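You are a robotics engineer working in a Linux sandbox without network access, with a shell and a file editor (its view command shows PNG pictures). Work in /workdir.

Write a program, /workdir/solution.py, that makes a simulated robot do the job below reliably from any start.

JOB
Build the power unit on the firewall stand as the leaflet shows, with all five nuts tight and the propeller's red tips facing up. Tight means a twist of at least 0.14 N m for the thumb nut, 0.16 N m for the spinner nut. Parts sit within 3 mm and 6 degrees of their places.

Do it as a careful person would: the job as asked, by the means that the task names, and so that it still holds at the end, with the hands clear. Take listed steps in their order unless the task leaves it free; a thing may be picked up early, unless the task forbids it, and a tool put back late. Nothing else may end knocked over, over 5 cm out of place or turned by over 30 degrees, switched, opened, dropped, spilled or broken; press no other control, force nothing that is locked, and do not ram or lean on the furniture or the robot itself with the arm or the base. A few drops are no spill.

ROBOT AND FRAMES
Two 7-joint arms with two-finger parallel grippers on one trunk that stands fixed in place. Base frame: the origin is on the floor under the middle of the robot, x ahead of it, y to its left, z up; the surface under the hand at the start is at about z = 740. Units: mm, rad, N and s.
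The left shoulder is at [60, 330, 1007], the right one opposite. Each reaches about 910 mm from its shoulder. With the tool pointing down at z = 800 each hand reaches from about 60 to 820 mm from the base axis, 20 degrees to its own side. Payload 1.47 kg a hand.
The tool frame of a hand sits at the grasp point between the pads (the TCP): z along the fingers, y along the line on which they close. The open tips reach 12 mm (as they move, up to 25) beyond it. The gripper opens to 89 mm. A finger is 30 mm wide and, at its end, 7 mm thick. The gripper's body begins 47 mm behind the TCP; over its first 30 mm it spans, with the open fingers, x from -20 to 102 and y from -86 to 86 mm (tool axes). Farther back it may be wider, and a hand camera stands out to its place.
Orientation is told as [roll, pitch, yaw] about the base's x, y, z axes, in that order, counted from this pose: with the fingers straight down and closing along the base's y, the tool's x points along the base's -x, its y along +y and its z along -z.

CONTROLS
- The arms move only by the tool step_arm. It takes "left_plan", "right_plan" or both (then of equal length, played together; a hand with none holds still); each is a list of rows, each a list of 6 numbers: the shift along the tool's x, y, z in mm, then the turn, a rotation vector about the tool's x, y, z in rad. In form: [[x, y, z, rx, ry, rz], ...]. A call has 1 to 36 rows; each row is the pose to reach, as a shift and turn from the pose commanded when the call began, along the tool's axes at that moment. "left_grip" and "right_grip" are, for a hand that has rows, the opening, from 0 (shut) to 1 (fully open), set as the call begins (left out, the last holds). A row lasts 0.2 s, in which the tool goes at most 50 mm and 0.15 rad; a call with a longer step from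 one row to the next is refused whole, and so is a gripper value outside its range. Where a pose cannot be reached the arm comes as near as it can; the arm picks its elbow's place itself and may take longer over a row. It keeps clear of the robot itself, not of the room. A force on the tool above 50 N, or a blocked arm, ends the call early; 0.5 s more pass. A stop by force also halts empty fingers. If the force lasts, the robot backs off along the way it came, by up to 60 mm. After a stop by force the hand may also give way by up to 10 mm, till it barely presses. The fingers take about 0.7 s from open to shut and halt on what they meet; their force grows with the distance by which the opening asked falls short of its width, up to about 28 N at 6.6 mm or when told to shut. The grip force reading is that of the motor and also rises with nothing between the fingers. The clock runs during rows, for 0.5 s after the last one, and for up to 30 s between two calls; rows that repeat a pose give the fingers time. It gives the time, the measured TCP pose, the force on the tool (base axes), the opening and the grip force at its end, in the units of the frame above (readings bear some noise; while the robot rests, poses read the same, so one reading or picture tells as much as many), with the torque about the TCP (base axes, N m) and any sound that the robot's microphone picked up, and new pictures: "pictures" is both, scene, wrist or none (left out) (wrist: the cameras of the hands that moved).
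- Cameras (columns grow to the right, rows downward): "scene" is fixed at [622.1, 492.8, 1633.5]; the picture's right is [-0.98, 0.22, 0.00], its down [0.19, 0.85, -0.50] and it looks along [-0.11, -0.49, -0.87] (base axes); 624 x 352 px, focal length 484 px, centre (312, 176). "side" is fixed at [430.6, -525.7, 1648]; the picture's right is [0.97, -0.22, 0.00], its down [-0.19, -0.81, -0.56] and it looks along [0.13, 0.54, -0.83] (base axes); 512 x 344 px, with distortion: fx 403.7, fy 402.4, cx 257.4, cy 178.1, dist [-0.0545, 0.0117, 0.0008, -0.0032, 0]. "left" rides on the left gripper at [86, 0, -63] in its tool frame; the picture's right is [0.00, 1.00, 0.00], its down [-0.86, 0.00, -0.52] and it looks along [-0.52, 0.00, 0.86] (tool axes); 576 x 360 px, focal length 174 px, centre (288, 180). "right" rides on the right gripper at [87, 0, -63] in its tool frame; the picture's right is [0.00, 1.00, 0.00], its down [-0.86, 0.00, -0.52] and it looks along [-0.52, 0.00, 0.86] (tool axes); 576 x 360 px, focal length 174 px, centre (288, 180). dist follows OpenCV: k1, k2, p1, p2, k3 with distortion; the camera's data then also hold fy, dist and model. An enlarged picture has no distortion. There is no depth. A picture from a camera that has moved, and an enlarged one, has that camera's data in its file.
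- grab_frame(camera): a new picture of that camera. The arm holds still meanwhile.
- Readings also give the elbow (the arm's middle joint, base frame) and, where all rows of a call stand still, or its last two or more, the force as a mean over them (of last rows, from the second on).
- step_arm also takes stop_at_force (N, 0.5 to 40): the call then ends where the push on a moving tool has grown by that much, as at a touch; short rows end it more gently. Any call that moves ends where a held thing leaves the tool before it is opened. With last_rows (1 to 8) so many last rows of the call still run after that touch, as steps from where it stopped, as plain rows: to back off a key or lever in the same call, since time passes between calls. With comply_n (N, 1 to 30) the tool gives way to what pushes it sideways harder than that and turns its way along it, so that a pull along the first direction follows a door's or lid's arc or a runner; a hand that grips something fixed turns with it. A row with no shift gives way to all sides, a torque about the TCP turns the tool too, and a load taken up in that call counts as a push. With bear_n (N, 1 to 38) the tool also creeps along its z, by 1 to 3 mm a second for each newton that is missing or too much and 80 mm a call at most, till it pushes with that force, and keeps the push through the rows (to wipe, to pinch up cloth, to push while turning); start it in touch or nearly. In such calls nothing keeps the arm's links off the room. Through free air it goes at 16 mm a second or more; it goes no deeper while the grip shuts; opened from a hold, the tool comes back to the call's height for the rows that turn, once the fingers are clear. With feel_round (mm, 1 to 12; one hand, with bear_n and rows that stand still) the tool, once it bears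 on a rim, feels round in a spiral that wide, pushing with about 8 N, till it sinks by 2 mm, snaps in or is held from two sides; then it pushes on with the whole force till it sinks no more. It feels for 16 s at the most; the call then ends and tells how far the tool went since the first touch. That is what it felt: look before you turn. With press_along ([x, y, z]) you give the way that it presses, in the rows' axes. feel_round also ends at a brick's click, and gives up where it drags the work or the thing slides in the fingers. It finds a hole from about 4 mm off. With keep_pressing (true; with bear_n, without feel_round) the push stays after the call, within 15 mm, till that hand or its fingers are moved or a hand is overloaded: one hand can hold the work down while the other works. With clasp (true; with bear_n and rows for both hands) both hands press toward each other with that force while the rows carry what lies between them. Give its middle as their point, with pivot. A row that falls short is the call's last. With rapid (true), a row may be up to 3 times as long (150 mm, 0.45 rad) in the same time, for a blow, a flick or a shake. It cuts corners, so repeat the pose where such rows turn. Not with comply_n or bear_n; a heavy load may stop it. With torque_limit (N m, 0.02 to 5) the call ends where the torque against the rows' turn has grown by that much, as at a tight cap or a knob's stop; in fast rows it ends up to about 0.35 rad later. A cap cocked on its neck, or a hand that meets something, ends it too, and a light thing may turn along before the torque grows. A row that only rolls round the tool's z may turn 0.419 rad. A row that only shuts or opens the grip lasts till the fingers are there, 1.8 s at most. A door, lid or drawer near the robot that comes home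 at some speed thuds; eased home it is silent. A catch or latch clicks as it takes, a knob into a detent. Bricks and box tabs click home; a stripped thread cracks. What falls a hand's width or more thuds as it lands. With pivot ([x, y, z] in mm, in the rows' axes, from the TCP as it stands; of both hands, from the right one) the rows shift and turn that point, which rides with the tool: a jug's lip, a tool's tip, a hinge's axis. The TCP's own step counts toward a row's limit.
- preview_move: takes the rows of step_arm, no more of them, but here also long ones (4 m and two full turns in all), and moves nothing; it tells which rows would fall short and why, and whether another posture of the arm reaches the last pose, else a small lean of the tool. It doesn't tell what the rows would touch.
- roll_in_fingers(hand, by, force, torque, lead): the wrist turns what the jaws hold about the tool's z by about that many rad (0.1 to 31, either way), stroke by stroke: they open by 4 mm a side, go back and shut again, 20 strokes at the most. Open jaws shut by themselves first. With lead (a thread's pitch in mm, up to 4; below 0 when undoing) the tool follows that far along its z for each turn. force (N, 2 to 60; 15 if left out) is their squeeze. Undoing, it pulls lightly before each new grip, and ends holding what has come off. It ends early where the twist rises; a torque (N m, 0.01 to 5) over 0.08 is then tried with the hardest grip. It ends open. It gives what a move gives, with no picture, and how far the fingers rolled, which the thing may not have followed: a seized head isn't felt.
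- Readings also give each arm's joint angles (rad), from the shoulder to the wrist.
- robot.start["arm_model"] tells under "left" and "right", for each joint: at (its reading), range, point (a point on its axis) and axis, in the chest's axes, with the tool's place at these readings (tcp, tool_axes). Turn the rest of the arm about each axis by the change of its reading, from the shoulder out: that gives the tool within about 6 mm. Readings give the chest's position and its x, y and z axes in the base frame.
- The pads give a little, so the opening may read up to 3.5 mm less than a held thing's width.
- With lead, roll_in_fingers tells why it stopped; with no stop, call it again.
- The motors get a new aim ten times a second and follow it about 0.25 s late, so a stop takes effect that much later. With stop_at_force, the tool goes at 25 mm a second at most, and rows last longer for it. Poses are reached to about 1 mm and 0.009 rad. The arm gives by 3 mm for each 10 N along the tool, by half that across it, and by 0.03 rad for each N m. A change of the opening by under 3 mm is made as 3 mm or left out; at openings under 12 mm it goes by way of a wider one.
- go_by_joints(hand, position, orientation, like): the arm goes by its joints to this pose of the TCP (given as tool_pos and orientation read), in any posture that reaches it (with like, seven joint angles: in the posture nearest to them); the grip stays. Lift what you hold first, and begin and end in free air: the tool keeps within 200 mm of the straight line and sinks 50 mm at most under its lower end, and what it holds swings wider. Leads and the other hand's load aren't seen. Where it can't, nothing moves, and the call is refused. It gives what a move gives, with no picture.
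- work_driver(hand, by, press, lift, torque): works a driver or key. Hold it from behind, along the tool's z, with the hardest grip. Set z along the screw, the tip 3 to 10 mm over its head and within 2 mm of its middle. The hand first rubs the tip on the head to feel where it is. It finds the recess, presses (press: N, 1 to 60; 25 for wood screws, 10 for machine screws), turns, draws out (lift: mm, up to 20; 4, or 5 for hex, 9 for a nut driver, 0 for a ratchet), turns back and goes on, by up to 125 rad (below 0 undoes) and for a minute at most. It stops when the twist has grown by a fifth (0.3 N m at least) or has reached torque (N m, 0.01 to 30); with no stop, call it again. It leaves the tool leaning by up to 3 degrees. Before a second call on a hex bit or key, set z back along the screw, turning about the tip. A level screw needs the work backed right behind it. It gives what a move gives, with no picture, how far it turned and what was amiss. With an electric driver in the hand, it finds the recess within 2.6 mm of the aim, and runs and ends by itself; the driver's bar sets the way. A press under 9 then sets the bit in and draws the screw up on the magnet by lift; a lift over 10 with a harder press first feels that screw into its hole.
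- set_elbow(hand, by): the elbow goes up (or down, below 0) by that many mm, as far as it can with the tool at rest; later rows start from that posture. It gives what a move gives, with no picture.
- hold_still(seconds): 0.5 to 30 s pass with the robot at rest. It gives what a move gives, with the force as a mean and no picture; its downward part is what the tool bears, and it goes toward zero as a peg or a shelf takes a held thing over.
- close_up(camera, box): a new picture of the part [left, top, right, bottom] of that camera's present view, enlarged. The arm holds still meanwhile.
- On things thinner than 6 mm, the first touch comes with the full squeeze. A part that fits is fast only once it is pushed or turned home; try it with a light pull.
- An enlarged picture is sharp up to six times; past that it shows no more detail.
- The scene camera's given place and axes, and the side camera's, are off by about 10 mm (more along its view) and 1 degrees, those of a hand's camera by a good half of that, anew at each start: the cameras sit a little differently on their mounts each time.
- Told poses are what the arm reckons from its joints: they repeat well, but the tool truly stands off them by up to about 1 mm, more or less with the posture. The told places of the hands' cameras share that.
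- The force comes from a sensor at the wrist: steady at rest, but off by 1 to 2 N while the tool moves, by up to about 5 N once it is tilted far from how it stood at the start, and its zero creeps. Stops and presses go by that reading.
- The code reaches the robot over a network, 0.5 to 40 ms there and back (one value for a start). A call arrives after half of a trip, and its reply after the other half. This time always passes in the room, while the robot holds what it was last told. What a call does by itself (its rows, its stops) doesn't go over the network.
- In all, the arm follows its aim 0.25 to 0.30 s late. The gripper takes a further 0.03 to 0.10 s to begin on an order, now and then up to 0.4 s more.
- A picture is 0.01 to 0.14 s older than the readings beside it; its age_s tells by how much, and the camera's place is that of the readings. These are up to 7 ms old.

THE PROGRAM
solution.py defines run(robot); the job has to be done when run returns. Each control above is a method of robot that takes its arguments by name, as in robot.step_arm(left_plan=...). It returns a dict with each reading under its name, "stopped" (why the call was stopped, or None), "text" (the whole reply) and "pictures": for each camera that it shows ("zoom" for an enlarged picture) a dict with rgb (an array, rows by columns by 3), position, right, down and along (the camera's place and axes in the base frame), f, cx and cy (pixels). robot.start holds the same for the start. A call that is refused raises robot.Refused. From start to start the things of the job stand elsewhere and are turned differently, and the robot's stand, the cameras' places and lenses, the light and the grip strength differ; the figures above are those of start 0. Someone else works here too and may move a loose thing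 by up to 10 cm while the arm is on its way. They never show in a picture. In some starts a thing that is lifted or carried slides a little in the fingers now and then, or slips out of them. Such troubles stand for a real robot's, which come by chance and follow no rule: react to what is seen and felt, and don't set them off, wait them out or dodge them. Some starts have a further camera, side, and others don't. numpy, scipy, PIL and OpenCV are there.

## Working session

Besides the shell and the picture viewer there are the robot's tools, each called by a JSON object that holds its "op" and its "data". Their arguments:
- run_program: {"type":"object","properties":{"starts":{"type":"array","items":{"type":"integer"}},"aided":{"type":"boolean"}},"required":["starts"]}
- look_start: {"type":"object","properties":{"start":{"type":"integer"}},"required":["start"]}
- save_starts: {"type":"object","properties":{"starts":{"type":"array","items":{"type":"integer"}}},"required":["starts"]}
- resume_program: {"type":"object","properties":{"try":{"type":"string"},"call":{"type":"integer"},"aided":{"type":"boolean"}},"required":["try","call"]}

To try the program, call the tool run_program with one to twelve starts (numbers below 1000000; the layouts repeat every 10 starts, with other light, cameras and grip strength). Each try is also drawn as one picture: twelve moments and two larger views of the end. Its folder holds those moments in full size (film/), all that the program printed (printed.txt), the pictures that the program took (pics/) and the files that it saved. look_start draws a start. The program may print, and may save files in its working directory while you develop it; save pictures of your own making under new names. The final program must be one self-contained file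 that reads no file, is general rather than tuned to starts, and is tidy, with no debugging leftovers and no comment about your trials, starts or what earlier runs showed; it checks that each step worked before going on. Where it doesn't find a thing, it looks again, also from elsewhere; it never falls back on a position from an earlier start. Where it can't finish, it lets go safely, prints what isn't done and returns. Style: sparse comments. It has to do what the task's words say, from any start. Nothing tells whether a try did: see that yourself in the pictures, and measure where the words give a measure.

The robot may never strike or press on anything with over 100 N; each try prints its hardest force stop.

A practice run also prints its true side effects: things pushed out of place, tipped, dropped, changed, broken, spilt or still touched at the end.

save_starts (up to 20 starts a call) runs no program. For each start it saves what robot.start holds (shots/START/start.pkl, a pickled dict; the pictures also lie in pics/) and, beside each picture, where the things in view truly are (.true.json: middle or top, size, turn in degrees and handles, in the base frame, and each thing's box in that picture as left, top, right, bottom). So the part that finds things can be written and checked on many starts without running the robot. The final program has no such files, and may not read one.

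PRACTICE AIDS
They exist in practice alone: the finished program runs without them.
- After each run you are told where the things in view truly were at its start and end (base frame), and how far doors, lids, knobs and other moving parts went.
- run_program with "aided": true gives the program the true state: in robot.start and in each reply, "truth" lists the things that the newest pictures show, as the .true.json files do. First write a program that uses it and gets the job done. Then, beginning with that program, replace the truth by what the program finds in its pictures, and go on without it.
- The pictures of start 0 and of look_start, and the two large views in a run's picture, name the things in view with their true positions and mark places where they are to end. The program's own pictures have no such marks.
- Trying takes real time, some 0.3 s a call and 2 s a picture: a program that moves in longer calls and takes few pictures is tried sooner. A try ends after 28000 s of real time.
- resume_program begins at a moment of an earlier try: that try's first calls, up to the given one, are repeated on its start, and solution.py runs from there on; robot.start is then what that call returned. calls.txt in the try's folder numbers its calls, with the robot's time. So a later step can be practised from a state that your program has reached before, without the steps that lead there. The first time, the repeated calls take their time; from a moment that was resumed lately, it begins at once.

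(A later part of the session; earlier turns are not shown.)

```bash
cd /workdir/dev; cat p7_grip.py
```

```text
# ---------------------------------------------------------------- grips

LEANS = (0.0, 0.2, 0.35, 0.5, 0.7, 0.9)
ALL_YAWS = np.radians(np.arange(0, 360, 10))
RISES = {"controller": 6.5, "standoff": 10.0, "motor": 26.0, "nut": 2.0, "driver": 2.0, "propeller": 1.0,
         "washer": -2.0, "spinner": 2.5}
OVERLAPS = {"standoff": 5.5, "nut": 4.5, "driver": 4.0}
COWL_WIDTH = 86.0
RIGHTING_LEANS = {"nut": (0.0, -0.15), "driver": (0.0, -0.15), "standoff": (-0.2,), "spinner": (-0.45, -0.35)}
RIGHTED_LEAN = 1.1


class Grip:
    """A part between the fingers of a hand at pose: its foot and axes in the tool frame."""

    def __init__(self, hand, part, pose, width):
        self.hand, self.part, self.start, self.width = hand, part, pose, width
        self.firm, self.loose = (FULL_OPEN, width - 22) if part.kind == "cowl" else (0.0, width + 12)
        self.way_in, self.way_out = UP, 0 * UP
        self.record(pose)

    def record(self, pose):
        axes = tool_axes(*pose[3:])
        self.foot, self.axes = axes.T @ (self.part.foot - pose[:3]), axes.T @ self.part.axes

    def follow(self, pose):
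        """Puts the part where it is with the hand at pose."""
        axes = tool_axes(*pose[3:])
        self.part.foot, self.part.axes = pose[:3] + axes @ self.foot, axes @ self.axes

    def holds(self):
        return self.part.kind == "cowl" or -4.5 < self.hand.opening - self.width < 2.5

    def foot_height(self):
        return (self.hand.tcp + self.hand.axes @ self.foot)[2]

    def upright_lean(self):
        return np.arctan2(self.axes[0, 2], -self.axes[2, 2])

    def turn(self, lean):
        """The part's yaw less the hand's."""
        return bearing(tool_axes(0, lean) @ self.axes[:, 1]) - np.pi / 2

    def pose(self, foot, yaw, lean):
        return np.r_[foot - tool_axes(yaw, lean) @ self.foot, yaw, lean]

    def resting(self, spot, yaw, lean):
        """The pose at which the part touches the table at spot, or else the fingers nearly do."""
        axes = tool_axes(yaw, lean)
        body = (BODIES[self.part.kind] @ self.axes.T + self.foot) @ axes.T
        fingers = np.vstack([hand_shape(self.width), hand_shape(self.loose)]) @ axes[2]
        lowest = min(body[:, 2].min(), (axes @ self.foot)[2], fingers.min() - 1)
        return np.r_[at_height(spot - body.mean(axis=0), TABLE - lowest), yaw, lean]

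    def load(self):
        """Points on the held part, in the tool frame."""
        self.follow(self.hand.pose)
        points = np.vstack([solid.points() for solid in self.part.solids()])
        return ((self.part.points() if self.part.lying else points) - self.hand.tcp) @ self.hand.axes


def pinch(hand, part, yaw, lean, width, anchor, low, along, shallow=False):
    """The grip whose fingertips pass over anchor, along mm off their middle, and come down to z = low.

    A shallow grip only just overlaps the part, and the fingers open less for it.
    """
    z = low + 15 * abs(np.sin(lean)) + along * np.sin(lean)
    if shallow:
        z = max(z, part.top - OVERLAPS[part.kind])
    tcp = at_height(anchor, z) - tool_axes(yaw, lean) @ [along, 0, tip_depth(width)]
    grip = Grip(hand, part, np.r_[tcp, yaw, lean], width)
    grip.loose -= 4 * shallow
    return [grip] if z < part.top - min(3.4, part.height / 2.1) else []


def carrying_grips(hand, part, lean, cramped=False):
    """The grips with one lean; the cramped ones are many more, and less sure."""
    alongs = [-np.clip(30 * lean, -9, 9) * (part.kind not in ("controller", "motor", "propeller"))]
    alongs = (-11, -5, 0, 5, 11) if cramped else [-12 * (lean > 0)] if part.kind == "washer" else alongs
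    grips = []
    if part.kind == "cowl":
        for yaw in ALL_YAWS if lean > 0.3 else ():
            tcp = part.foot + 87 * UP - tool_axes(yaw, lean)[:, 2] * (tip_depth(COWL_WIDTH) - 12 - 20 * lean)
            grips.append(Grip(hand, part, np.r_[tcp, yaw, lean], COWL_WIDTH))
    elif part.lying:
        bottom, anchor = part.points()[:, 2].min(), part.foot + min(part.height / 2, 12) * part.axes[:, 2]
        for yaw, along in itertools.product(part.yaw + np.array([0, np.pi]), alongs):
            grips += pinch(hand, part, yaw, lean, 2 * part.radius, anchor, bottom + 1.5, along)
            if part.height < 2 * part.radius:
                grips += pinch(hand, part, yaw + np.pi / 2, lean, part.height, anchor, bottom + 10, along)
    else:
        yaws = np.r_[ALL_YAWS, ALL_YAWS + 0.087] if cramped else ALL_YAWS
        yaws = part.yaw + np.array([0, np.pi]) if part.kind in ("controller", "propeller") else yaws
        width = 54.0 if part.kind == "controller" else 2 * part.radius
        low = max(part.foot[2] + RISES[part.kind], TABLE + 1)
        for yaw, along in itertools.product(yaws, alongs):
            grips += pinch(hand, part, yaw, lean, width, part.foot, low, along, cramped and part.kind in OVERLAPS)
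    return grips


def righting_grips(hand, part):
    """Grips on a lying part from which raising the camera's side stands it up."""
    ends = [(part.foot, part.axes[:, 2])]
    if part.kind != "spinner":
        ends.append((part.foot + part.height * part.axes[:, 2], -part.axes[:, 2]))
    low = part.points()[:, 2].min() + 1.5
    return [grip for (end, way), lean in itertools.product(ends, RIGHTING_LEANS[part.kind])
            for grip in pinch(hand, part, bearing(way) + np.pi, lean, 2 * part.radius, end + 13 * way, low, 0.0)]


# ---------------------------------------------------------------- taking and setting down

class Handler(Looker):
    held = None

    def ease(self, hand, pose, back, opening, solids):
        """How comfortably the hand gets from back mm away to a pose; None if it does not."""
        shape = hand_shape(opening)
        if clearance(shape @ tool_axes(*pose[3:]).T + pose[:3], solids, self.stand) < 0.5:
            return None
        count = int(np.linalg.norm(back) / 30) + 2
        slack, clear = self.margin(hand, [lifted(pose, t * back + 4 * UP) for t in np.linspace(1, 0, count)],
                                   shape, solids)
        if slack < 4 or clear < 1.5:
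            return None
        return min(slack, 30) / 6 + min(clear, 9) - 1.5 * abs(wrap(pose[3] - hand.outward(pose[:3]))) - 3 * abs(pose[4])

    def way_out(self, part):
        """The shortest level shift after which nothing hangs over the part."""
        overhead = [solid for solid in self.solids(part) if solid.low > part.top - 2]
        column = np.vstack([part.points()[::3] + z * UP for z in range(0, 70, 10)])
        shifts = sorted(level_grid(20, 4), key=np.linalg.norm)
        return next((s for s in shifts if clearance(column + s, overhead, self.stand) > 2), shifts[0])

    def ease_of_taking(self, grip, solids, way_out):
        """Also settles from where the hand comes: from above or, failing that, along its fingers."""
        hand, axes = grip.hand, tool_axes(*grip.start[3:])
        rise = grip.part.top + 20 - (hand_shape(grip.loose) @ axes[2]).min() - grip.start[2]
        for cost, way in enumerate((UP, -axes[:, 2])):
            grip.way_in, grip.way_out = way * rise / way[2], way_out
            score = self.ease(hand, grip.start, grip.way_in, grip.loose, solids)
            if score is not None and (not way_out.any() or self.ease(
                    hand, lifted(grip.start, way_out), grip.way_in, grip.width, solids) is not None):
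                return score - cost
        return None

    def feasible(self, part, grips):
        """Those of the grips that the hands can get to, the easiest first."""
        solids, way_out = self.solids(part), self.way_out(part)
        rated = [(self.ease_of_taking(grip, solids, way_out), grip) for grip in grips]
        return [grip for _, grip in sorted((r for r in rated if r[0] is not None), key=lambda r: -r[0])]

    def ways_down(self, grip, lean):
        """Poses that set the gripped part on a free spot of the table, the easiest first."""
        hand, solids = grip.hand, self.solids(grip.part)
        spots = level_grid(260, 15) + self.on_stand(-260, 0, TABLE + 3)
        spots = spots[(self.from_stand(spots)[:, 0] > -400) & (spots[:, 0] > 340)]
        space = np.min([solid.distance(spots) for solid in solids[1:]], axis=0) - grip.part.radius
        merit = np.minimum(space, 75) - 0.1 * np.linalg.norm(spots[:, :2] - [440, 40 * hand.side], axis=1)
        for _ in range(4):
            spot = spots[np.argmax(merit - 1000 * (space < 25))]
            merit[np.linalg.norm(spots - spot, axis=1) < 80] -= 500
            poses = [grip.resting(spot, yaw, lean) for yaw in ALL_YAWS[::2]]
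            rated = [(self.ease(hand, pose, 40 * UP, grip.loose, solids), pose) for pose in poses]
            yield from (pose for _, pose in sorted((r for r in rated if r[0] is not None), key=lambda r: -r[0]))

    def plan_righting(self, part):
        for grip in self.feasible(part, [grip for hand in self.hands for grip in righting_grips(hand, part)]):
            for pose in self.ways_down(grip, RIGHTED_LEAN):
                return grip, pose
        return None

    def plan_relay(self, part, helps=lambda part: True):
        """A grip and a pose that put the part on a free spot, such that it helps."""
        for cramped, leans in ((False, LEANS), (True, np.arange(-0.55, 1.2, 0.1))):
            grips = [grip for hand in self.hands for lean in leans for grip in carrying_grips(hand, part, lean, cramped)]
            for grip in self.feasible(part, grips)[:6]:
                for pose in itertools.islice(self.ways_down(grip, grip.start[4]), 24):
                    grip.follow(pose)
                    helped = helps(part)
                    grip.follow(grip.start)
                    if helped:
                        return grip, pose
        return None

    def lookout(self, grip, pose):
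        """The lowest pose over the one given from which the camera has a clear view of the part."""
        hand, solids = grip.hand, self.solids(grip.part)[1:]
        for higher in (lifted(pose, rise * UP) for rise in range(0, 150, 20)):
            eye = higher[:3] + tool_axes(*pose[3:]) @ hand.lens_place
            if (clearance(np.linspace(grip.part.middle, eye, 40)[8:], solids, self.stand) > 4
                    and hand.solve(higher) is not None):
                return higher
        return pose

    def take(self, grip):
        hand, part, (yaw, lean) = grip.hand, grip.part, grip.start[3:]
        self.use(hand)
        self.travel(hand, self.lookout(grip, lifted(grip.pose(part.foot, yaw, lean), grip.way_in)), grip.loose)
        expected, expected_yaw = part.foot, part.yaw
        score = part.locate(hand.look(part.middle, part.frame + 10), 10)
        say("seen", part.kind, hand.name, grip.start, part.foot - expected, score, true_error(part))  #DBG
        if score < 0.4:
            raise Failed("it is no longer where it was seen")
        grip.start = grip.pose(part.foot, yaw + wrap(part.yaw - expected_yaw), lean)
        if apart(part.foot, expected) > 3.5 and self.ease(hand, grip.start, grip.way_in, grip.loose,
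                                                          self.solids(part)) is None:
            raise Failed("it has been moved")
        hand.move(lifted(grip.start, grip.way_in))
        hand.move(grip.start, pace=4, stop_at_force=6)
        if hand.tcp[2] > grip.start[2] + 2:
            say("down", hand.tcp - grip.start[:3], hand.stopped, hand.force)  #DBG
            raise Failed("the fingers met something")
        hand.grip(grip.firm)
        say("shut", hand.opening, hand.reading("grip_force"), hand.force)  #DBG
        if not grip.holds():
            raise Failed("the fingers missed it")
        grip.record(hand.pose)
        grip.foot[1] -= (grip.foot + grip.axes[:, 2] * part.height / 2)[1]
        self.parts.remove(part)
        self.held = grip
        if grip.way_out.any():
            hand.shift(grip.way_out + 3 * UP, pace=5)
        hand.shift(grip.way_in + 2 * UP if grip.way_in[:2].any() else 22 * UP, pace=11)
        self.check(grip)

    def check(self, grip):
        if not grip.holds() or "left the tool" in (grip.hand.stopped or ""):
            say("slip", grip.part.kind, grip.hand.pose, grip.hand.opening, grip.hand.stopped)  #DBG
            self.held = None
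            raise Failed("it slipped out of the fingers")

    def release(self, grip):
        """Opens the fingers and lifts them just clear of the part."""
        hand = grip.hand
        grip.follow(hand.pose)
        hand.grip(grip.loose)
        self.held = None
        tips = (hand_shape(grip.loose) @ hand.axes[2]).min() + hand.tcp[2]
        hand.shift((min(grip.part.top - tips, 35) + 6) * UP, pace=15)

    def set_down(self, grip, pose):
        hand, part = grip.hand, grip.part
        self.travel(hand, lifted(pose, 25 * UP), load=grip.load())
        self.check(grip)
        hand.move(lifted(pose, 6 * UP))
        hand.move(pose, pace=1, stop_at_force=3)
        self.release(grip)
        if abs(pose[4] - grip.start[4]) > 0.5:
            part = Part(part.kind, at_height(part.middle, TABLE))
        say("set down", part.kind, pose, hand.stopped)  #DBG
        self.parts.append(part)

    def carry(self, grip, pose):
        self.take(grip)
        self.set_down(grip, pose)

    def let_go(self):
        """Ends whatever was going on: sets a held part down, and opens the fingers."""
        grip = self.held
        if grip is not None and grip.holds():
            for pose in itertools.islice(self.ways_down(grip, grip.start[4]), 3):
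                with contextlib.suppress(Failed, self.robot.Refused):
                    self.set_down(grip, pose)
                if self.held is None:
                    break
        if self.held is not None:
            if grip.holds():
                grip.hand.shift((TABLE - grip.foot_height()) * UP, pace=4, stop_at_force=4)
            self.release(grip)
```

```bash
cd /workdir/dev; cat p8_job.py; cat dbg.py build.py
```

```text
# ---------------------------------------------------------------- the job

class Seat:
    """Where a part belongs: on a stud or else in the middle, at height z; entry is the top of what it slips over."""

    def __init__(self, kind, z, entry, stud=None, tight=None):
        self.kind, self.z, self.entry, self.stud, self.tight = kind, z, entry, stud, tight

    def __str__(self):
        name = {"nut": "thumb nut", "spinner": "spinner nut"}.get(self.kind, self.kind)
        return name if self.stud is None else f"{name} on stud {self.stud + 1}"


STUD_ORDER = (0, 3, 1, 2)
SEATS = ([Seat("controller", WALL_Z, WALL_Z + 5)] + [Seat("standoff", WALL_Z, STUD_Z, i) for i in STUD_ORDER]
         + [Seat("motor", MOTOR_Z, STUD_Z)] + [Seat("nut", NUT_Z, STUD_Z, i, 0.14) for i in STUD_ORDER]
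         + [Seat("cowl", LIP_Z, SHAFT_Z), Seat("driver", DRIVER_Z, SHAFT_Z), Seat("propeller", PROP_Z, SHAFT_Z),
            Seat("washer", WASHER_Z, SHAFT_Z), Seat("spinner", SPINNER_Z, SHAFT_Z, tight=0.16)])
ATTEMPTS = 4


class Job(Handler):
    def seated(self, seat):
        point = self.on_stand(0, 0, seat.z) if seat.stud is None else self.stud(seat.stud, seat.z)
        return Part(seat.kind, point, self.stand[3] + np.pi)

    def wanted(self):
        return [seat.kind for seat in SEATS[len(self.built):]]

    def persist(self, what, action, *arguments):
        """Tries an action again after a mishap, each time with a fresh look round."""
        for attempt in range(ATTEMPTS):
            try:
                if attempt:
                    self.let_go()
                    self.survey(self.wanted())
                return action(*arguments)
            except (Failed, self.robot.Refused) as trouble:
                print(f"{what}: {trouble}")
        raise Failed(f"{what} did not work out")

    # ------------------------------------------------------------ fetching

    def plan_fitting(self, part, seat):
        """The best grip that takes an upright part to its seat, with the hand's yaw there, or None."""
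        goal, solids, way_out = self.seated(seat), self.solids(part), self.way_out(part)
        best, plan = -np.inf, None
        for hand, lean in itertools.product(self.hands, LEANS):
            eases = {}
            for grip in carrying_grips(hand, part, lean):
                yaws = ALL_YAWS
                if part.kind in SYMMETRY:
                    yaws = goal.yaw - grip.turn(lean) + np.arange(0, 6.28, SYMMETRY[part.kind])
                keys = [round(wrap(yaw) / 0.05) for yaw in yaws]
                for key, yaw in zip(keys, yaws):
                    if key not in eases:
                        eases[key] = self.ease(hand, grip.pose(goal.foot, yaw, lean), (seat.entry + 13 - seat.z) * UP,
                                               grip.loose, solids)
                places = [(eases[key], yaw) for key, yaw in zip(keys, yaws) if eases[key] is not None]
                if places and max(places)[0] + 14 - 3 * lean > best:
                    score = self.ease_of_taking(grip, solids, way_out)
                    if score is not None and score + max(places)[0] > best:
                        best, plan = score + max(places)[0], (grip, max(places)[1])
        return plan

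    def plan_clearing(self, part):
        """A grip and a pose that take a neighbour away from a part."""
        others = sorted((other for other in self.parts if other is not part and other.kind != "propeller"),
                        key=lambda other: apart(other.middle, part.middle) - other.radius)
        plans = (self.plan_relay(other) for other in others if apart(other.middle, part.middle) < other.radius + 110)
        return next(filter(None, plans), None)

    def detour(self, part, seat):
        """A grip and a pose that bring a part nearer to being fitted: stood up, set elsewhere or given room."""
        if part.lying:
            plan = self.plan_righting(part) or self.plan_relay(part, self.plan_righting)
        else:
            plan = self.plan_relay(part, lambda moved: self.plan_fitting(moved, seat))
        return plan or self.plan_clearing(part)

    def fetch(self, seat):
        """Picks up a part for a seat; gives the grip and the hand's yaw at the seat."""
        for _ in range(5):
            parts = sorted((part for part in self.parts if part.kind == seat.kind),
                           key=lambda part: apart(part.foot, self.seated(seat).foot))
            if not parts:
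                raise Failed("it was not found")
            plan = next(filter(None, (self.plan_fitting(part, seat) for part in parts if not part.lying)), None)
            if plan:
                self.take(plan[0])
                return plan
            plan = next(filter(None, (self.detour(part, seat) for part in parts)), None)
            if not plan:
                break
            self.carry(*plan)
        raise Failed("no hand can get to it")

    def is_shut_in(self, part):
        """Whether the growing unit will be in the way of every ordinary grip on a loose part."""
        last = max(i for i, seat in enumerate(SEATS) if seat.kind == part.kind)
        solids = self.solids(part) + [solid for seat in SEATS[:last] for solid in self.seated(seat).solids()]
        grips = (grip for lean in LEANS for hand in self.hands for grip in carrying_grips(hand, part, lean))
        way_out = self.way_out(part)
        return all(self.ease_of_taking(grip, solids, way_out) is None for grip in grips)

    def make_room(self):
        for _ in range(6):
            parts = (part for part in self.parts if apart(part.middle, self.stand) < 220 and self.is_shut_in(part))
            plan = next(filter(None, (self.plan_relay(part) or self.plan_clearing(part) for part in parts)), None)
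            if not plan:
                return
            say("make room", plan[0].part.kind, plan[0].part.foot)  #DBG
            self.carry(*plan)

    # ------------------------------------------------------------ fitting

    def inspect(self, grip):
        """Measures how the part sits in the fingers; that it has slid along them has to show clearly."""
        hand, part = grip.hand, grip.part
        grip.follow(hand.pose)
        view = hand.look(part.middle, part.frame)
        part.seek(view, 5)
        part.seek(view, 1.5)
        turn, fits = 0.03 * (part.kind in ("controller", "motor")), []
        foot, axes = part.foot, part.axes
        for spread, doubt in (([2, 2, 0, 0, 0, turn], 0.0), ([2, 2, 2, 0.004, 0.05, turn], 0.08)):
            part.foot, part.axes = foot, axes
            fits.append((part.fit(view, spread, rot_z(hand.pose[3])) - doubt, part.foot, part.axes))
        share, part.foot, part.axes = max(fits, key=lambda fit: fit[0])
        before = grip.foot  #DBG
        note("held", view, kind=part.kind, foot=part.foot, axes=part.axes, share=share, pts=placed(part.outline(view), part.foot, part.axes))  #DBG
        if share > 0.3:
            grip.record(hand.pose)
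        say("held", part.kind, grip.foot - before, np.degrees(part.tilt), fits[0][0], fits[1][0], part.likeness(view), true_error(part))  #DBG

    def insert(self, grip, seat, yaw):
        """Lines the part up over its seat and lowers it; tells whether it went in."""
        hand, goal = grip.hand, self.seated(seat)
        self.inspect(grip)
        lean = grip.upright_lean()
        if seat.kind in SYMMETRY:
            yaw += wrap(goal.yaw - grip.turn(lean) - yaw, SYMMETRY[seat.kind])
        pose = grip.pose(at_height(goal.foot, seat.entry + 4), yaw, lean)
        hand.move(pose)
        if apart(hand.tcp, pose) > 0.35:
            hand.move(pose)
        inside = min(seat.entry - 3, WALL_Z - 3 if seat.kind == "cowl" else np.inf)
        for _ in range(3):
            hand.shift((seat.z - 0.5 - grip.foot_height()) * UP, pace=2, stop_at_force=4 if seat.tight else 7)
            self.check(grip)
            say("  down", hand.tcp[:2] - pose[:2], hand.force, grip.foot_height() - seat.z, bool(hand.stopped))  #DBG
            if grip.foot_height() < (inside if seat.tight else seat.z + 2):
                return True
            hand.play([hand.pose] * 3, bear_n=8, feel_round=3, press_along=(hand.axes.T @ -UP).tolist())
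            self.check(grip)
            say("  feel", hand.tcp[:2] - pose[:2], hand.force, grip.foot_height() - seat.z, (hand.stopped or "")[30:110])  #DBG
            if grip.foot_height() > inside:
                break
        return grip.foot_height() < inside

    def sits(self, hand, seat):
        """Whether the part shows on its seat, from where the hand is or else from higher up."""
        for height in (None, 170, 230):
            goal, part = self.seated(seat), self.seated(seat)
            if height:
                self.travel(hand, self.vantage(hand, goal.middle, height, (height - 200) / 50), FULL_OPEN)
            score = part.locate(hand.look(part.middle, part.frame), 4)
            say("sits", seat.kind, part.foot - goal.foot, np.degrees(wrap(part.yaw - goal.yaw)), score, true_error(goal))  #DBG
            if score > 0.4 and apart(part.foot, goal.foot) < 2.5 and abs(wrap(part.yaw - goal.yaw)) < 0.08:
                return True
        return False

    def fit(self, seat):
        grip, yaw = self.fetch(seat)
        hand = grip.hand
        above = at_height(self.seated(seat).foot, seat.entry + 13)
        self.travel(hand, grip.pose(above, yaw, grip.upright_lean()), load=grip.load())
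        for _ in range(3):
            self.check(grip)
            if self.insert(grip, seat, yaw):
                break
            hand.shift((above[2] - grip.foot_height()) * UP, pace=10)
        else:
            raise Failed("it would not go on")
        self.release(grip)
        self.built.append(self.seated(seat))
        if not seat.tight and not self.sits(hand, seat):
            say("NOT SEATED")  #DBG

    # ------------------------------------------------------------ screwing

    def plan_stroke(self, nut):
        """The grips along the longest clockwise sweep that a hand has round a nut."""
        solids, best, stroke = self.solids(nut), -np.inf, []
        for hand, lean in itertools.product(self.hands, LEANS[:4]):
            sweep, joints = [], None
            for yaw in hand.outward(nut.foot) + np.arange(2.8, -2.8, -0.07):
                grip, = pinch(hand, nut, yaw, lean, 2 * nut.radius, nut.foot, nut.foot[2] + 2, -min(14 * lean, 6))
                joints = hand.solve(grip.start, joints)
                slack, clear = (0, 0) if joints is None else self.room(
                    hand, joints, hand_shape(grip.width + 8), solids)
                if slack < 5 or clear < 1.2:
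                    sweep, joints = [], None
                elif len(sweep) < 45:
                    sweep = sweep + [grip]
                    if len(sweep) * (1 - 0.6 * lean) > best:
                        best, stroke = len(sweep) * (1 - 0.6 * lean), sweep
        if len(stroke) < 5:
            raise Failed("there is no room to turn it")
        return stroke

    def screw(self, seat):
        nut = self.built[SEATS.index(seat)]
        self.use(self.plan_stroke(nut)[0].hand)
        stroke = self.plan_stroke(nut)
        hand, loose, poses = stroke[0].hand, stroke[0].width + 8, [grip.start for grip in stroke]
        say("stroke", hand.name, poses[0], len(poses))  #DBG
        self.travel(hand, lifted(poses[0], 25 * UP), loose)
        hand.move(poses[0], pace=4, stop_at_force=6)
        turned = 0.0
        while turned < 2 * np.pi * 16:
            hand.grip(0.0)
            if not stroke[0].holds():
                raise Failed("it is not on its thread")
            idle = hand.twist(nut.foot)
            hand.play(poses[2::2] + poses[-1:], torque_limit=0.15)
            twist, reached = hand.twist(nut.foot) - idle, wrap(poses[0][3] - hand.pose[3] - 2) + 2
            turned += reached
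            met = hand.stopped or twist > 0.08
            log("  st", round(turned / 6.283, 2), twist, hand.force, hand.opening, hand.joints[2], (hand.stopped or "")[:70])  #DBG
            hand.play([hand.pose] + poses[int(reached / 0.07)::-2] + poses[:1], loose)
            if met and self.tighten(hand, nut, poses, loose, seat.tight):
                say("tight after", turned / 6.283, true_error(nut))  #DBG
                hand.shift(25 * UP)
                return
        raise Failed("it does not get tight")

    def tighten(self, hand, nut, poses, loose, needed):
        for _ in range(3):
            idle = hand.twist(nut.foot, 4)
            hand.grip(0.0)
            twists = []
            for pose in poses[1:8]:
                hand.play([pose])
                twists.append(hand.twist(nut.foot, 3) - idle)
            hand.play([hand.pose] + poses[6::-2], loose)
            note("nut", hand.look(nut.middle, 50)); say("  tw", np.array(twists), true_pose(nut))  #DBG
            if max(twists) < 0.07:
                return False
        return True

    # ------------------------------------------------------------ all steps

    def build(self):
        self.find_stand()
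        for hand in self.hands[::-1]:
            self.learn_camera(hand)
        self.survey(self.wanted())
        self.persist("making room", self.make_room)
        for seat in SEATS:
            self.persist(seat, self.fit, seat)
            if seat.tight:
                self.persist(seat, self.screw, seat)
        for hand in self.hands:
            self.park(hand)
import pickle as _pk, time as _tm, traceback as _tb
np.set_printoptions(precision=2, suppress=True, linewidth=170)
NOTES = []
_T0 = _tm.time()
class Spy:
    def __init__(s, robot):
        s.r = robot; s.start = robot.start; s.Refused = robot.Refused; s.n = 0; s.t = robot.start.get('time_s', 0); s.truth = None; s.calls = []
        global SPY; SPY = s
    def __getattr__(s, name):
        def call(**k):
            r = getattr(s.r, name)(**k); s.n += 1; s.t = r.get('time_s', s.t)
            if r.get('truth'): s.truth = r['truth']
            s.calls.append((name, {a: (b if not a.endswith('plan') else (len(b), np.round(b[-1], 3))) for a, b in k.items()}, {a: b for a, b in r.items() if a not in ('pictures', 'truth')}))
            return r
        return call
def note(tag, view, **k):
    NOTES.append(dict(tag=tag, n=SPY.n, png=cv2.imencode('.png', view.rgb)[1], f=view.f, mat=view.mat, cx=view.centre[0] + .5, cy=view.centre[1] + .5, position=view.told_eye,
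                      right=view.told_axes[:, 0], down=view.told_axes[:, 1], along=view.told_axes[:, 2],
                      mount=np.r_[view.told_axes.T @ (view.eye - view.told_eye), rotvec(view.told_axes.T @ view.axes)], **k))
LOG = []
def log(*a):
    LOG.append(f'[{SPY.n} {SPY.t:.0f}s] ' + ' '.join(str(round(float(x), 2) if isinstance(x, (float, np.floating)) else x) for x in a))
    if QUIET == 0: __builtins_print(LOG[-1])
say = log
QUIET = 1
__builtins_print = print
def print(*a):
    log('PRINT', *a); __builtins_print(f'[{SPY.n}]', *a)
def flush():
    say('real', _tm.time() - _T0)
    _pk.dump(NOTES, open('notes.pkl', 'wb')); _pk.dump(SPY.calls, open('calls.pkl', 'wb')); open('log.txt', 'w').write('\n'.join(LOG) + '\n')
def things():
    T = SPY.truth or []
    return T['things'] if isinstance(T, dict) else T
def true_near(part):
    T = [q for q in true_parts(things()) if q.kind == part.kind]
    return min(T, key=lambda q: np.linalg.norm(q.middle - part.middle)) if T else None
def true_error(part):
    q = true_near(part)
    return '' if q is None else f'ERR {np.round(part.middle - q.middle, 1)} t{q.true_tilt}' + (f' y{np.degrees(wrap(part.yaw - q.yaw, SYMMETRY[part.kind])):.0f}' if part.kind in SYMMETRY else '')
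def true_pose(part):
    q = true_near(part)
    return '' if q is None else f'{q.middle} y{np.degrees(q.yaw):.0f}'
def report_survey(job, wanted):
    say('survey', len(job.parts), 'of', len(wanted), ' '.join(f'{p.kind[:4]}{"L" * int(p.lying)}{p.score * 100:.0f}({p.middle[0]:.0f},{p.middle[1]:.0f},{p.foot[2]:.0f})' for p in job.holders + job.parts))
def true_parts(things):
    K = {'speed controller': 'controller', 'standoff': 'standoff', 'outrunner motor': 'motor', 'round cowl': 'cowl', 'propeller driver': 'driver', 'wooden propeller': 'propeller',
         'propeller washer': 'washer', 'thumb nut': 'nut', 'spinner nut': 'spinner', 'peg board': 'board'}
    out = []
    for t in things:
        k = K.get(t['name'])
        if k is None or any(p.kind == k and apart(p.middle, t['centre']) < 3 for p in out): continue
        lying = t['tilt'] > 45
        yaw = np.radians(t['yaw'] + {'propeller': 90, 'board': 90, 'controller': -90}.get(k, 0))
        p = Part(k, at_height(t['centre'], t['foot_top_z'][0]), yaw, np.radians(t['tilt']) * lying); out.append(p); p.true_tilt = t['tilt']
        if lying or t['tilt'] > 1: p.foot = np.array(t['centre']) - p.axes[:, 2] * p.height / 2
    return out
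import sys,glob,re
src=''.join(open(f).read() for f in sorted(glob.glob('/workdir/dev/p[0-9]_*.py')))
if sys.argv[1]=='final':
    src='\n'.join(l for l in src.split('\n') if '#DBG' not in l)
else:
    src+='\n\n'+open('/workdir/dev/dbg.py').read()+'\n\n'+open(sys.argv[1]).read()
    src+='''

def run(robot):
    robot = Spy(robot)
    try: main(robot)
    except Exception: print(_tb.format_exc())
    flush()
'''
compile(src,'solution','exec')
open('/workdir/solution.py','w').write(src); print(len(src.split('\n')),'lines')
```

```bash
cd /workdir/dev; cat p3_stand.py p5_see.py
```

```text
# ---------------------------------------------------------------- seeing the stand

BRIGHTER = np.array([0.7, 0.7, 0.1])


def stand_outline(pose, view, bare=True):
    """The firewall's two rims and, while it is bare, its brackets. pose: x, y, lift, yaw."""
    axes = rot_z(pose[3])
    eye = (view.eye - pose[:3]) @ axes
    lip = arc(LIP_Z * UP, 81.0, 120)
    lip[:, 2] -= 6.0 * (lip[:, :2] @ eye[:2] > 81.0 ** 2)
    parts = [lip, arc(WALL_Z * UP, 72.0, 90)]
    corners = np.array([[17.5, 12], [17.5, 31.5], [-17.5, 31.5], [-17.5, 12], [-14.5, 12],
                        [-14.5, 28.5], [14.5, 28.5], [14.5, 12], [17.5, 12]])
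    for sign in (1, -1) * bare:
        for a, b in zip(sign * corners[:-1], sign * corners[1:]):
            facing = (b[1] - a[1]) * (eye[0] - a[0]) > (b[0] - a[0]) * (eye[1] - a[1])
            z = WALL_Z + (0.0 if facing else 5.0)
            parts.append(flipped(line([*a, z], [*b, z], int(apart(a, b) / 2))))
    return placed(np.vstack(parts), pose[:3], axes)


def spot_stand(view, near, within):
    """The pose of the bare stand, from the pale disc and the brackets on it, or None."""
    lifts = np.outer(np.linspace(-1, 1, 11), [0, 0, 15, 0])
    turns = np.outer(np.linspace(-1, 1, 31), [0, 0, 0, 0.8])
    for centre in view.blobs("pale", 78, at_height(near, LIP_Z + 3), within + 130)[:2]:
        pose, scale = np.r_[centre[:2], 0, 0], view.scale(centre)
        for half, step, changes in ((24, 2.4, lifts), (4, 1.0, turns), (4, 1.0, lifts / 3)):
            shifts = level_grid(half, step)
            scores = np.array([edge_scores(view, stand_outline(pose + change, view), shifts, max(1.5, step * scale),
                                           BRIGHTER) for change in changes])
            change, shift = np.unravel_index(np.argmax(scores), scores.shape)
            pose = pose + changes[change] + np.r_[shifts[shift], 0]
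        pose, share = fit_outline([view], stand_outline, pose, [5, 5, 8, 0.05], (3, 3, 2.5, 2, 2), BRIGHTER)
        if share > 0.5:
            return pose
    return None


def calibrate(views, poses):
    """The camera's mount and the stand's pose that explain several pictures at once."""
    outlines = [stand_outline(pose, view) for view, pose in zip(views, poses)]
    pixels = [view.project(outline[::9, :3]) for view, outline in zip(views, outlines)]
    spread = np.array([6, 6, 6, 0.012, 0.012, 0.012, 30, 30, 0.2, 0.1])

    def model(x, view):
        view.remount(x[:6])
        return stand_outline(x[6:], view)

    def misfit(x):
        return np.concatenate([(v.project(model(x, v)[::9, :3]) - p).ravel() for v, p in zip(views, pixels)])

    x = np.r_[np.zeros(6), np.median(poses, axis=0) * [1, 1, 0, 1]]
    for _ in range(3):
        miss = misfit(x)
        slopes = np.column_stack([(misfit(x + 0.01 * spread * e) - miss) / 0.01 for e in np.eye(10)])
        x = x - spread * np.linalg.solve(slopes.T @ slopes + 25 * np.eye(10), slopes.T @ miss)
    x[8] = 0.0
    x, share = fit_outline(views, model, x, spread * np.r_[np.ones(8), 0.01, 1], (4, 3, 2, 2), BRIGHTER)
    return x[:6], x[6:], share


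# ---------------------------------------------------------------- the parts

SIZES = {  # radius, radius of the hole, height
    "controller": (13.5, 0.0, 15.0), "standoff": (7.0, 3.0, 25.0), "motor": (25.0, 0.0, 93.0),
    "nut": (9.8, 2.5, 12.0), "cowl": (77.0, 54.5, 88.0), "driver": (13.8, 4.25, 10.0),
    "propeller": (12.0, 4.25, 12.0), "washer": (13.0, 4.25, 4.0), "spinner": (13.3, 4.0, 37.0),
    "board": (45.0, 0.0, 8.0), "rest": (22.5, 0.0, 4.0)}
PROFILES = {
    "spinner": [(13.3, 0), (13.3, 13), (12.9, 18), (11.6, 24), (9.1, 30), (6.0, 34), (1.5, 37)],
    "cowl": [(76.7, 0), (76.7, 52), (76.0, 62), (73.5, 72), (67.0, 81), (57.5, 88)],
    "motor": [(25.0, 11), (25.0, 41)]}
BOXES = {"controller": (13, 27, 5.9), "board": (45, 118, 4), "rest": (35, 22.5, 2)}
SYMMETRY = {"controller": 2 * np.pi, "motor": np.pi / 2, "propeller": np.pi, "board": np.pi, "rest": np.pi}
LYING_TILT = {"nut": np.pi / 2, "standoff": np.pi / 2, "driver": np.pi / 2, "spinner": 1.87}


def convex_body(kind):
    """Points whose hull is the part's main body."""
    if kind in BOXES:
        corners = np.array(list(itertools.product((1, -1), repeat=3)))
        return np.vstack([corners * (BOXES[kind] - bevel) for bevel in 1 - np.eye(3)]) + BOXES[kind][2] * UP
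    radius, _, height = SIZES[kind]
    return np.vstack([ring(r, z, 48) for r, z in PROFILES.get(kind, [(radius, 0), (radius, height)])])


def ring(radius, z, count=16):
    return arc(z * UP, radius, count)[:, :3]


def patch(xs, ys, z):
    return np.array(list(itertools.product(xs, ys, [z])), float)


def rectangle(left, right, near, far, z, count):
    corners = np.array([[left, near, z], [right, near, z], [right, far, z], [left, far, z]], float)
    return np.vstack([line(a, b, count) for a, b in zip(corners, np.roll(corners, -1, axis=0))])


def crosswise(outline):
    return np.vstack([placed(outline, 0, rot_z((k + 0.5) * np.pi / 2)) for k in range(4)])


BODIES = {kind: convex_body(kind) for kind in SIZES}
MOTOR_ARMS = crosswise(np.vstack([
    line([32, -9.3, 0], [60, -9.3, 0], 12), arc(np.array([60.0, 0, 0]), 9.3, 14, 0, np.pi / 2),
    line([60, 9.3, 0], [32, 9.3, 0], 12), flipped(arc(np.array([60.0, 0, 0]), 3.0, 14))]))
BLADES = np.array([-100, -85, -70, -55, 55, 70, 85, 100])
MARKS = {  # the paints that a part shows, and where
    "board": [("brown", patch((-38, 0, 38), np.arange(-110, 111, 20), 8))],
    "rest": [("slate", patch(np.arange(-30, 31, 10), (-19, 19), 4))],
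    "cowl": [("yellow", ring(62, 85, 40))],
    "motor": [("grey", ring(20, 42)), ("grey", crosswise(rectangle(35, 64, -6, 6, 3, 4))[:, :3])],
    "controller": [("blue", rectangle(-12, 12, -26, 26, 11, 8)[:, :3]), ("steel", patch((-8, 0, 8), range(4, 24, 3), 12))],
    "propeller": [("red", patch((-132, -124, 124, 132), (-3, 0, 3), 6)), ("blade", patch(BLADES, (-8, 0, 8), 6))],
    "standoff": [("steel", ring(5, 25))],
    "washer": [("steel", np.vstack([ring(7, 4), ring(11, 4)]))],
    "driver": [("grey", np.vstack([ring(7, 10), ring(12, 9), ring(11, 3)]))],
    "nut": [("brass", np.vstack([ring(5, 11), ring(8, 10), ring(8, 2)]))],
    "spinner": [("steel", np.vstack([ring(r, z, 8) for r, z in ((9, 4), (9, 11), (8, 18), (6, 25), (3, 31))]))]}


class Part:
    """foot is the middle of its underside; the third of its axes points to its top."""

    def __init__(self, kind, foot, yaw=0.0, tilt=0.0):
        self.kind, self.foot, self.axes = kind, np.array(foot, float), rot_z(yaw) @ rot_y(tilt)
        self.radius, self.hole, self.height = SIZES[kind]

    @property
    def yaw(self):
        return bearing(self.axes[:, 1]) - np.pi / 2

    @property
    def tilt(self):
        return np.arccos(np.clip(self.axes[2, 2], -1, 1))

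    @property
    def lying(self):
        return self.tilt > 0.8

    @property
    def unusual(self):
        """Whether it rests in a way that takes more to believe."""
        if self.kind == "propeller":
            return self.foot[2] < TABLE + 10
        return self.kind != "nut" and self.lying != (self.kind == "spinner")

    @property
    def middle(self):
        return self.foot + self.axes[:, 2] * self.height / 2

    @property
    def top(self):
        return self.points()[:, 2].max() if self.lying else self.foot[2] + self.height

    @property
    def frame(self):
        """How wide a picture of it has to be."""
        return {"controller": 85, "motor": 170, "cowl": 200, "propeller": 75, "spinner": 65}.get(self.kind, 55)

    def points(self):
        return BODIES[self.kind] @ self.axes.T + self.foot

    def solids(self):
        at, z, yaw = self.foot, self.foot[2], self.yaw
        if self.lying:
            heights = self.points()[:, 2]
            return [Solid(self.middle, (self.height / 2, self.radius), heights.min(), heights.max(), yaw)]
        if self.kind == "controller":
            return [Solid(at, (13.5, 27.5), z, z + 15, yaw)]
        if self.kind == "motor":
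            return [Solid(at, r, z, z + h) for r, h in ((25, 43), (19, 48), (12.5, 53), (4, 93))] + [
                Solid(at, (69, 9), z, z + 3, yaw + a) for a in (np.pi / 4, -np.pi / 4)]
        if self.kind == "cowl":
            return [Solid(at, r, z, z + h, bore=b) for r, b, h in ((78, 68, 70), (72, 60, 80), (64, 54, 88))]
        if self.kind == "propeller":
            return [Solid(at, 12, z, z + 12), Solid(at, (25, 8.5), z, z + 12, yaw)] + [
                Solid(at + way * 82 * heading(yaw), (58, 13), z - 2, z + 14, yaw) for way in (1, -1)]
        if self.kind == "board":
            return [Solid(at, (45, 118), z, z + 8, yaw), Solid(at + self.axes @ [-24, -96, 0], (17, 7), z, z + 16, yaw)
                    ] + [Solid(at + self.axes @ [24, y, 0], 3, z, z + 18) for y in (-46, 2, 50, 98)]
        if self.kind == "rest":
            return [Solid(at, (35, 22.5), z, z + 4, yaw), Solid(at, 10, z, z + 22), Solid(at, 4, z, z + 30)]
        return [Solid(at, self.radius, z, z + self.height)]

    # ------------------------------------------------------------ how it looks

    def silhouette(self, view, count):
        pixels = view.project(self.points())
        order = cv2.convexHull(pixels.astype(np.float32), returnPoints=False, clockwise=True)[:, 0]
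        order = np.r_[order, order[0]]
        ends = np.r_[0, np.cumsum(np.linalg.norm(np.diff(pixels[order], axis=0), axis=1))]
        place = np.interp((np.arange(count) + 0.5) / count * ends[-1], ends, np.arange(len(ends)))
        first, second = (BODIES[self.kind][order[place.astype(int) + k]] for k in (0, 1))
        return np.hstack([first + (place % 1)[:, None] * (second - first), unit(second - first)])

    def outline(self, view):
        """The edges that show in a picture, in the part's own frame."""
        eye = (view.eye - self.foot) @ self.axes
        if self.kind == "motor":
            arms = MOTOR_ARMS.copy()
            arms[:, 2] = 3.0 * (np.sum(np.cross(arms[:, 3:], UP) * (eye - arms[:, :3]), axis=1) < 0)
            return np.vstack([arms, self.silhouette(view, 50)])
        edges = [self.silhouette(view, 30 if self.kind in ("standoff", "propeller") else 70)]
        if self.kind == "controller":
            edges.append(rectangle(-10, 10, 1, 25, 11.8, 10))
        elif self.kind == "spinner" and self.lying:
            edges += [arc(z * UP, self.radius, 16, bearing(eye), 1.0) for z in (0, 13)]
        elif self.hole and self.kind != "spinner" and not 0 < eye[2] < self.height:
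            face = self.height * UP * (eye[2] > 0)
            rings = np.vstack([flipped(arc(face, self.hole, 80 if self.kind == "cowl" else 30))]
                              + [arc(face, self.radius, 50)] * (self.kind != "cowl"))
            edges.append(rings if eye[2] > 0 else flipped(rings))
        return np.vstack(edges)

    def likeness(self, view, shifts=np.zeros((1, 3))):
        """How much the picture looks like the part, from 0 to 1, at each of the shifts."""
        def painted(paint, points):
            pixels = view.project(points @ self.axes.T + self.foot + shifts[:, None])
            seen = view.inside(pixels, 1)
            return np.sum(view.sample(pixels, paint) * seen, axis=1) / np.maximum(seen.sum(axis=1), len(points) / 2)

        marks, outline = MARKS[self.kind], self.outline(view)
        if self.kind == "standoff" and self.lying:
            marks = [("steel", np.vstack([ring(3, z, 6) for z in (3, 12, 22)]))]
        if self.kind == "spinner" and self.lying:
            facing = bearing((view.eye - self.foot) @ self.axes)
            flutes = [self.radius * heading(facing + a) for a in np.linspace(-0.8, 0.8, 12)]
            outline = np.vstack([outline] + [line(at + UP, at + 12 * UP, 4) for at in flutes])
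        rim = self.silhouette(view, 24)[:, :3]
        halo = rim + 4 * unit(rim - BODIES[self.kind].mean(axis=0))
        paint = np.mean([painted(*mark) for mark in marks], axis=0) - 0.8 * painted(marks[0][0], halo)
        gap = max(1.3, 0.7 * view.scale(self.middle))
        return (paint + edge_scores(view, placed(outline, self.foot, self.axes), shifts, gap)) / 2

    def seek(self, view, within, turns=(0.0,), pivot=None):
        """Moves the part to the shift, and the turn about pivot, at which it looks most like the picture."""
        shifts, foot, axes, best = level_grid(within, within / 4), self.foot, self.axes, (-1.0, None, None)
        pivot = self.middle if pivot is None else pivot
        for turn in turns:
            self.foot, self.axes = pivot + rot_z(turn) @ (foot - pivot), rot_z(turn) @ axes
            scores = self.likeness(view, shifts)
            if scores.max() > best[0]:
                best = scores.max(), self.foot + shifts[np.argmax(scores)], self.axes
        score, self.foot, self.axes = best
        return score

    def fit(self, view, spread, frame=np.eye(3)):
        """Fits the part to the picture's edges, and gives the share of its outline that was found.

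        spread: how far it may be off along and about the axes of frame.
        """
        middle, axes, x = self.middle, self.axes, np.zeros(6)
        tolerance = max(0.9, 0.25 * view.scale(middle))

        def pose(x):
            turned = rot(frame @ x[3:]) @ axes
            return middle + frame @ x[:3] - turned[:, 2] * self.height / 2, turned

        for reaches in ((3.5, 2.5), (2.5, 2, 2)):
            outline = self.outline(view)
            x, share = fit_outline([view], lambda x, _: placed(outline, *pose(x)), x, np.maximum(spread, 1e-4),
                                   tolerance * np.array(reaches), tolerance=tolerance)
            self.foot, self.axes = pose(x)
        return share

    def locate(self, view, within):
        """Finds a part that stands or lies within so many mm of where it is thought to be; gives its likeness."""
        turns = self.lying or self.kind in SYMMETRY
        reach = 0.3 if self.lying or self.kind == "controller" else 0.08
        while within > 1.5:
            self.seek(view, within, np.linspace(-reach, reach, 7) if turns else [0.0])
            within, reach = within / 3.5, reach / 3
        share = self.fit(view, [1, 1, 0, 0, 0, 0.05 * (turns and self.kind != "propeller")])
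        score = (2 * self.likeness(view)[0] + share) / 3
        if view.size[0] < 1000: note("locate", view, kind=self.kind, foot=self.foot, axes=self.axes, share=score, pts=placed(self.outline(view), self.foot, self.axes))  #DBG
        return score
```

```bash
cd /workdir/dev; cat t_fake.py fake.py off.py shown.py t_stroke.py t_force.py; ls ../runs; ls ../runs/011_start46; tail -c 5000 ../runs/011_start46/printed.txt
```

```text
exec(open("off.py").read()); exec(open("fake.py").read())
import time
exec(open('dbg.py').read()); QUIET=0
Part.fit=lambda *a,**k:1.0; Part.locate=lambda *a,**k:1.0; Part.seek=lambda *a,**k:1.0; Part.likeness=lambda *a,**k:np.ones(1)
def note(*a,**k): pass
def true_error(p): return ''
def say(*a):
    if a[0] in('seen',): __builtins_print(' ',a[1],a[2],a[3][:3].round(),np.degrees(a[3][3:]).round(),end=';')
    elif a[0] in ('set down','make room','stroke') or a[0].startswith('travel'): __builtins_print(' <',*a,'>',end='')
log=say
def lc(self,hand): hand.stand=self.stand=np.r_[ST,0,0.]
Looker.learn_camera=lc; Looker.find_stand=lambda s:None
Job.tighten=lambda *a:True; Hand.twist=lambda s,p,n=1,c=itertools.count():next(c)*.1
_s=Looker.survey; Hand.panorama=lambda s:s.lens
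def interp(self,views,wanted):
    if self.parts: return
    from data import true_parts as tp
    P=true_parts(pickle.load(open(f'/workdir/runs/010_start{20+N%10}/truth.pkl','rb'))+truth(N))
    self.parts=[p for p in P if p.kind!='board']; pr=[p for p in P if p.kind=='propeller'][0]
    self.holders=[p for p in P if p.kind=='board']+[Part('rest',at_height(pr.foot,TABLE),pr.yaw)]
    for p in self.parts:
        if p.lying:
            yaw={'spinner':SPIN[N%10],'nut':p.yaw+np.pi/2}[p.kind]; m=p.middle; p.axes=rot_z(yaw)@rot_y(p.tilt); p.foot=m-p.axes[:,2]*p.height/2; p.foot[2]+=TABLE-p.points()[:,2].min()
Looker.interpret=interp
def report_survey(*a): pass
SPIN=np.radians([-15,-12,12,125,45,-65,-5,-160,-50,-55])
STANDS={0:(690,0),2:(740,0),6:(740,0),9:(690,-150)}
Grip.holds=lambda s:True; Job.sits=lambda *a:True
ATTEMPTS=1
for N in map(int,sys.argv[1:]):
    ST=STANDS.get(N%10,(690,-50)); __builtins_print('\nLAYOUT',N)
    r=Spy(Fake(N)); t0=time.time()
    try: Job(r).build()
    except Failed as e: print('FAILED',e)
    __builtins_print('time',round(time.time()-t0))
# a kinematic stand-in for the robot, to shake out errors in the planning code

class Fake:
    class Refused(Exception): pass
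    def __init__(s,n):
        s.start=pickle.load(open(f'/workdir/shots/{n}/start.pkl','rb')); s.st=dict(s.start); s.start['truth']=truth(n)
        s.arms={h:Arm(s.start,h) for h in('left','right')}
    def set(s,h,q):
        t,R,_,_=s.arms[h].frames(q); s.st=dict(s.st); s.st[h+'_tool_pos']=t; s.st[h+'_orientation']=Rotation.from_matrix(R@STRAIGHT_DOWN).as_euler('xyz'); s.st[h+'_joint angles']=q
    def go_by_joints(s,hand,position,orientation,like): s.set(hand,np.array(like)); return s.st
    def step_arm(s,**k):
        for h in s.arms:
            if h+'_plan' in k:
                q=np.array(s.st[h+'_joint angles']); t,R,_,_=s.arms[h].frames(q); assert len(k[h+'_plan'])<=36
                for r in k[h+'_plan']:
                    A=R@rot(r[3:]); q2=s.arms[h].solve(np.r_[t+R@r[:3],bearing(A[:,1])-np.pi/2,np.arctan2(A[2,0],-A[2,2])],q)
                    if q2 is None: print('SHORT')
                    else: q=q2
                s.set(h,q)
                if h+'_grip' in k: s.st[h+'_opening']=89*k[h+'_grip']
        return s.st
    def close_up(s,camera,box): return dict(pictures=dict(zoom=s.start['pictures'][camera]))
    def grab_frame(s,camera): return s.start
    def hold_still(s,seconds): return s.st
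import sys,pickle,glob,json,os; sys.path[:0]=['/workdir','/workdir/dev']
from mont import mont
for f in sorted(glob.glob("/workdir/dev/p[0-9]_*.py")): exec(compile(open(f).read(),f,'exec'))
np.set_printoptions(precision=2,suppress=True,linewidth=170)
def load(p): return {d['tag']:d for d in pickle.load(open(p,'rb'))}
def draw(v,P,k=1,col=(0,0,255),im=None,r=12):
    if im is None: im=cv2.resize(v.rgb[...,::-1],None,fx=k,fy=k,interpolation=2)
    for u in v.project(np.asarray(P)[...,:3].reshape(-1,3)):
        if np.all(abs(u)<2000): cv2.circle(im,tuple(np.round(((u+.5)*k-.5)*16).astype(int)),r,col,-1,cv2.LINE_AA,4)
    return im
def truth(s):
    th={}
    for f in glob.glob(f'/workdir/shots/{s%10}/pics/*.true.json'):
        for t in json.load(open(f))['things']: th[(t['name'],tuple(t['centre']))]=t
    return list(th.values())
def note(*a,**k): pass
def say(*a): print(*a)
def notes(run):
    N=pickle.load(open(f'/workdir/runs/{run}/notes.pkl','rb'))
    M={}
    for h in('left','right'):
        try:
            j=json.load(open(f'/workdir/runs/{run}/pics/000_{h}.json')); j['rgb']=cv2.imread(f'/workdir/runs/{run}/pics/000_{h}.png')[...,::-1]; M[h]=View(j,np.zeros(6)).mat
        except Exception as e: print('no start pic',e)
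    first=[d['n'] for d in N if d.get('hand')=='left' and d['tag']=='pano']
    calib=[d['n'] for d in N if d['tag']=='calib']
    for d in N:
        d['rgb']=cv2.imdecode(d['png'],1)
        if 'mat' not in d: d['mat']=M['left' if d['n']<calib[6] else 'right']
        d['v']=View(d,d['mount'],d['mat'])
    return N
def lab(im,t):
    im=np.ascontiguousarray(im); cv2.putText(im,t,(3,14),0,.5,(0,255,255)); return im
from off import *
run,tags,cols,k=sys.argv[1],sys.argv[2].split(','),int(sys.argv[3]),float(sys.argv[4])
lo,hi=(int(sys.argv[5]),int(sys.argv[6])) if len(sys.argv)>5 else (0,99999)
ims=[]
for d in notes(run):
    if (d['tag'] in tags or tags==['all']) and lo<=d['n']<=hi:
        im=draw(d['v'],d['pts'] if d.get('pts') is not None else np.zeros((0,3)),1)
        ims.append(lab(cv2.resize(im,None,fx=k,fy=k,interpolation=cv2.INTER_AREA),f"{d['n']} {d['tag']} {d.get('kind','')} {d.get('share',0):.2f}"))
mont(ims,'/tmp/m.png',cols); print(len(ims))
exec(open("off.py").read()); exec(open("fake.py").read())
job=Job(Fake(0))
for st in ((690,0),(690,-50),(740,0),(690,-150))[int(sys.argv[1])::2]:
    job.stand=np.r_[st,0,0.]
    for idx in (6,7,8,9,14):
        seat=SEATS[idx]; job.built=[job.seated(s) for s in SEATS[:idx]]; nut=job.seated(seat); solids=job.solids()
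        out=[]
        for hand in job.hands:
            for lean in (-.15,0,.1,.2,.35,.5,.7):
              for along in {-min(14*lean,6),-9.,9.} if abs(lean)<.25 else (-6.,):
                C=[];yaws=hand.outward(nut.foot)+np.arange(2.9,-2.9,-.07); q=None
                for yaw in yaws:
                    g=pinch(hand,nut,yaw,lean,2*nut.radius,nut.foot,nut.foot[2]+2,along)
                    if not g: C.append(-1); continue
                    q=hand.solve(g[0].start,q)
                    s,c=(0,0) if q is None else job.room(hand,q,hand_shape(g[0].width+8),solids)
                    C.append(c if s>5 else -1)
                C=np.array(C); r=[]
                for th in (1.2,3,5):
                    runs=[len(list(g)) for k,g in itertools.groupby(C>th) if k]; r.append(max(runs+[0]))
                out.append((r[1],hand.name[0],lean,along,r))
        out.sort(key=lambda o:-o[0]); z=max((o for o in out if o[2]==0),key=lambda o:o[0])
        print(st,seat,[o[1:] for o in out[:3]],'lean0',z[1:],flush=True)
import pickle,numpy as np,sys
np.set_printoptions(precision=2,suppress=True,linewidth=200)
for run in sys.argv[2:]:
    C=pickle.load(open(f'/workdir/runs/{run}/calls.pkl','rb')); k=0
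    print(run)
    for i,(n,a,r) in enumerate(C):
        for h in('left','right'):
            if (h+'_plan' in a or a.get('hand')==h) and h+'_force' in r:
                F,T=np.array(r[h+'_force']),np.array(r[h+'_ft_torque'])
                if np.linalg.norm(T)>float(sys.argv[1]) or 'blocked' in (r['stopped'] or '') or 'sound' in r['text']:
                    k+=1
                    if k<7: print(' ',i+1,n[:4],h,r[h+'_tool_pos'],r[h+'_orientation'],F,T,r[h+'_opening'],(r['stopped'] or '')[:50],[l for l in r['text'].split('\n') if 'sound' in l])
    print('  n',k)
002_start0
003_start4
004_start2
005_start2
005_start6
005_start7
006_start0
007_start0
007_start6
008_start0
008_start6
009_start0
009_start8
010_start20
010_start21
010_start22
010_start23
010_start24
010_start25
010_start26
010_start27
010_start28
010_start29
010_start30
010_start32
011_start40
011_start41
011_start42
011_start43
011_start44
011_start45
011_start46
011_start47
011_start48
011_start49
calls.pkl
calls.txt
film
film.png
log.txt
notes.pkl
pics
printed.txt
solution.py
[1198] spinner nut: it found no way there; nothing moved
[1855] Traceback (most recent call last):
  File "solution.py", line 1644, in run
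    try: main(robot)
         ~~~~^^^^^^^
  File "solution.py", line 1639, in main
    Job(robot).build()
    ~~~~~~~~~~~~~~~~^^
  File "solution.py", line 1576, in build
    self.park(hand)
    ~~~~~~~~~^^^^^^
  File "solution.py", line 898, in park
    self.travel(hand, np.r_[hand.parking, hand.outward(hand.parking), 0])
    ~~~~~~~~~~~^^^^^^^^^^^^^^^^^^^^^^^^^^^^^^^^^^^^^^^^^^^^^^^^^^^^^^^^^^
  File "solution.py", line 885, in travel
    raise Failed("there is no clear way for the arm")
<run_path>.Failed: there is no clear way for the arm
```

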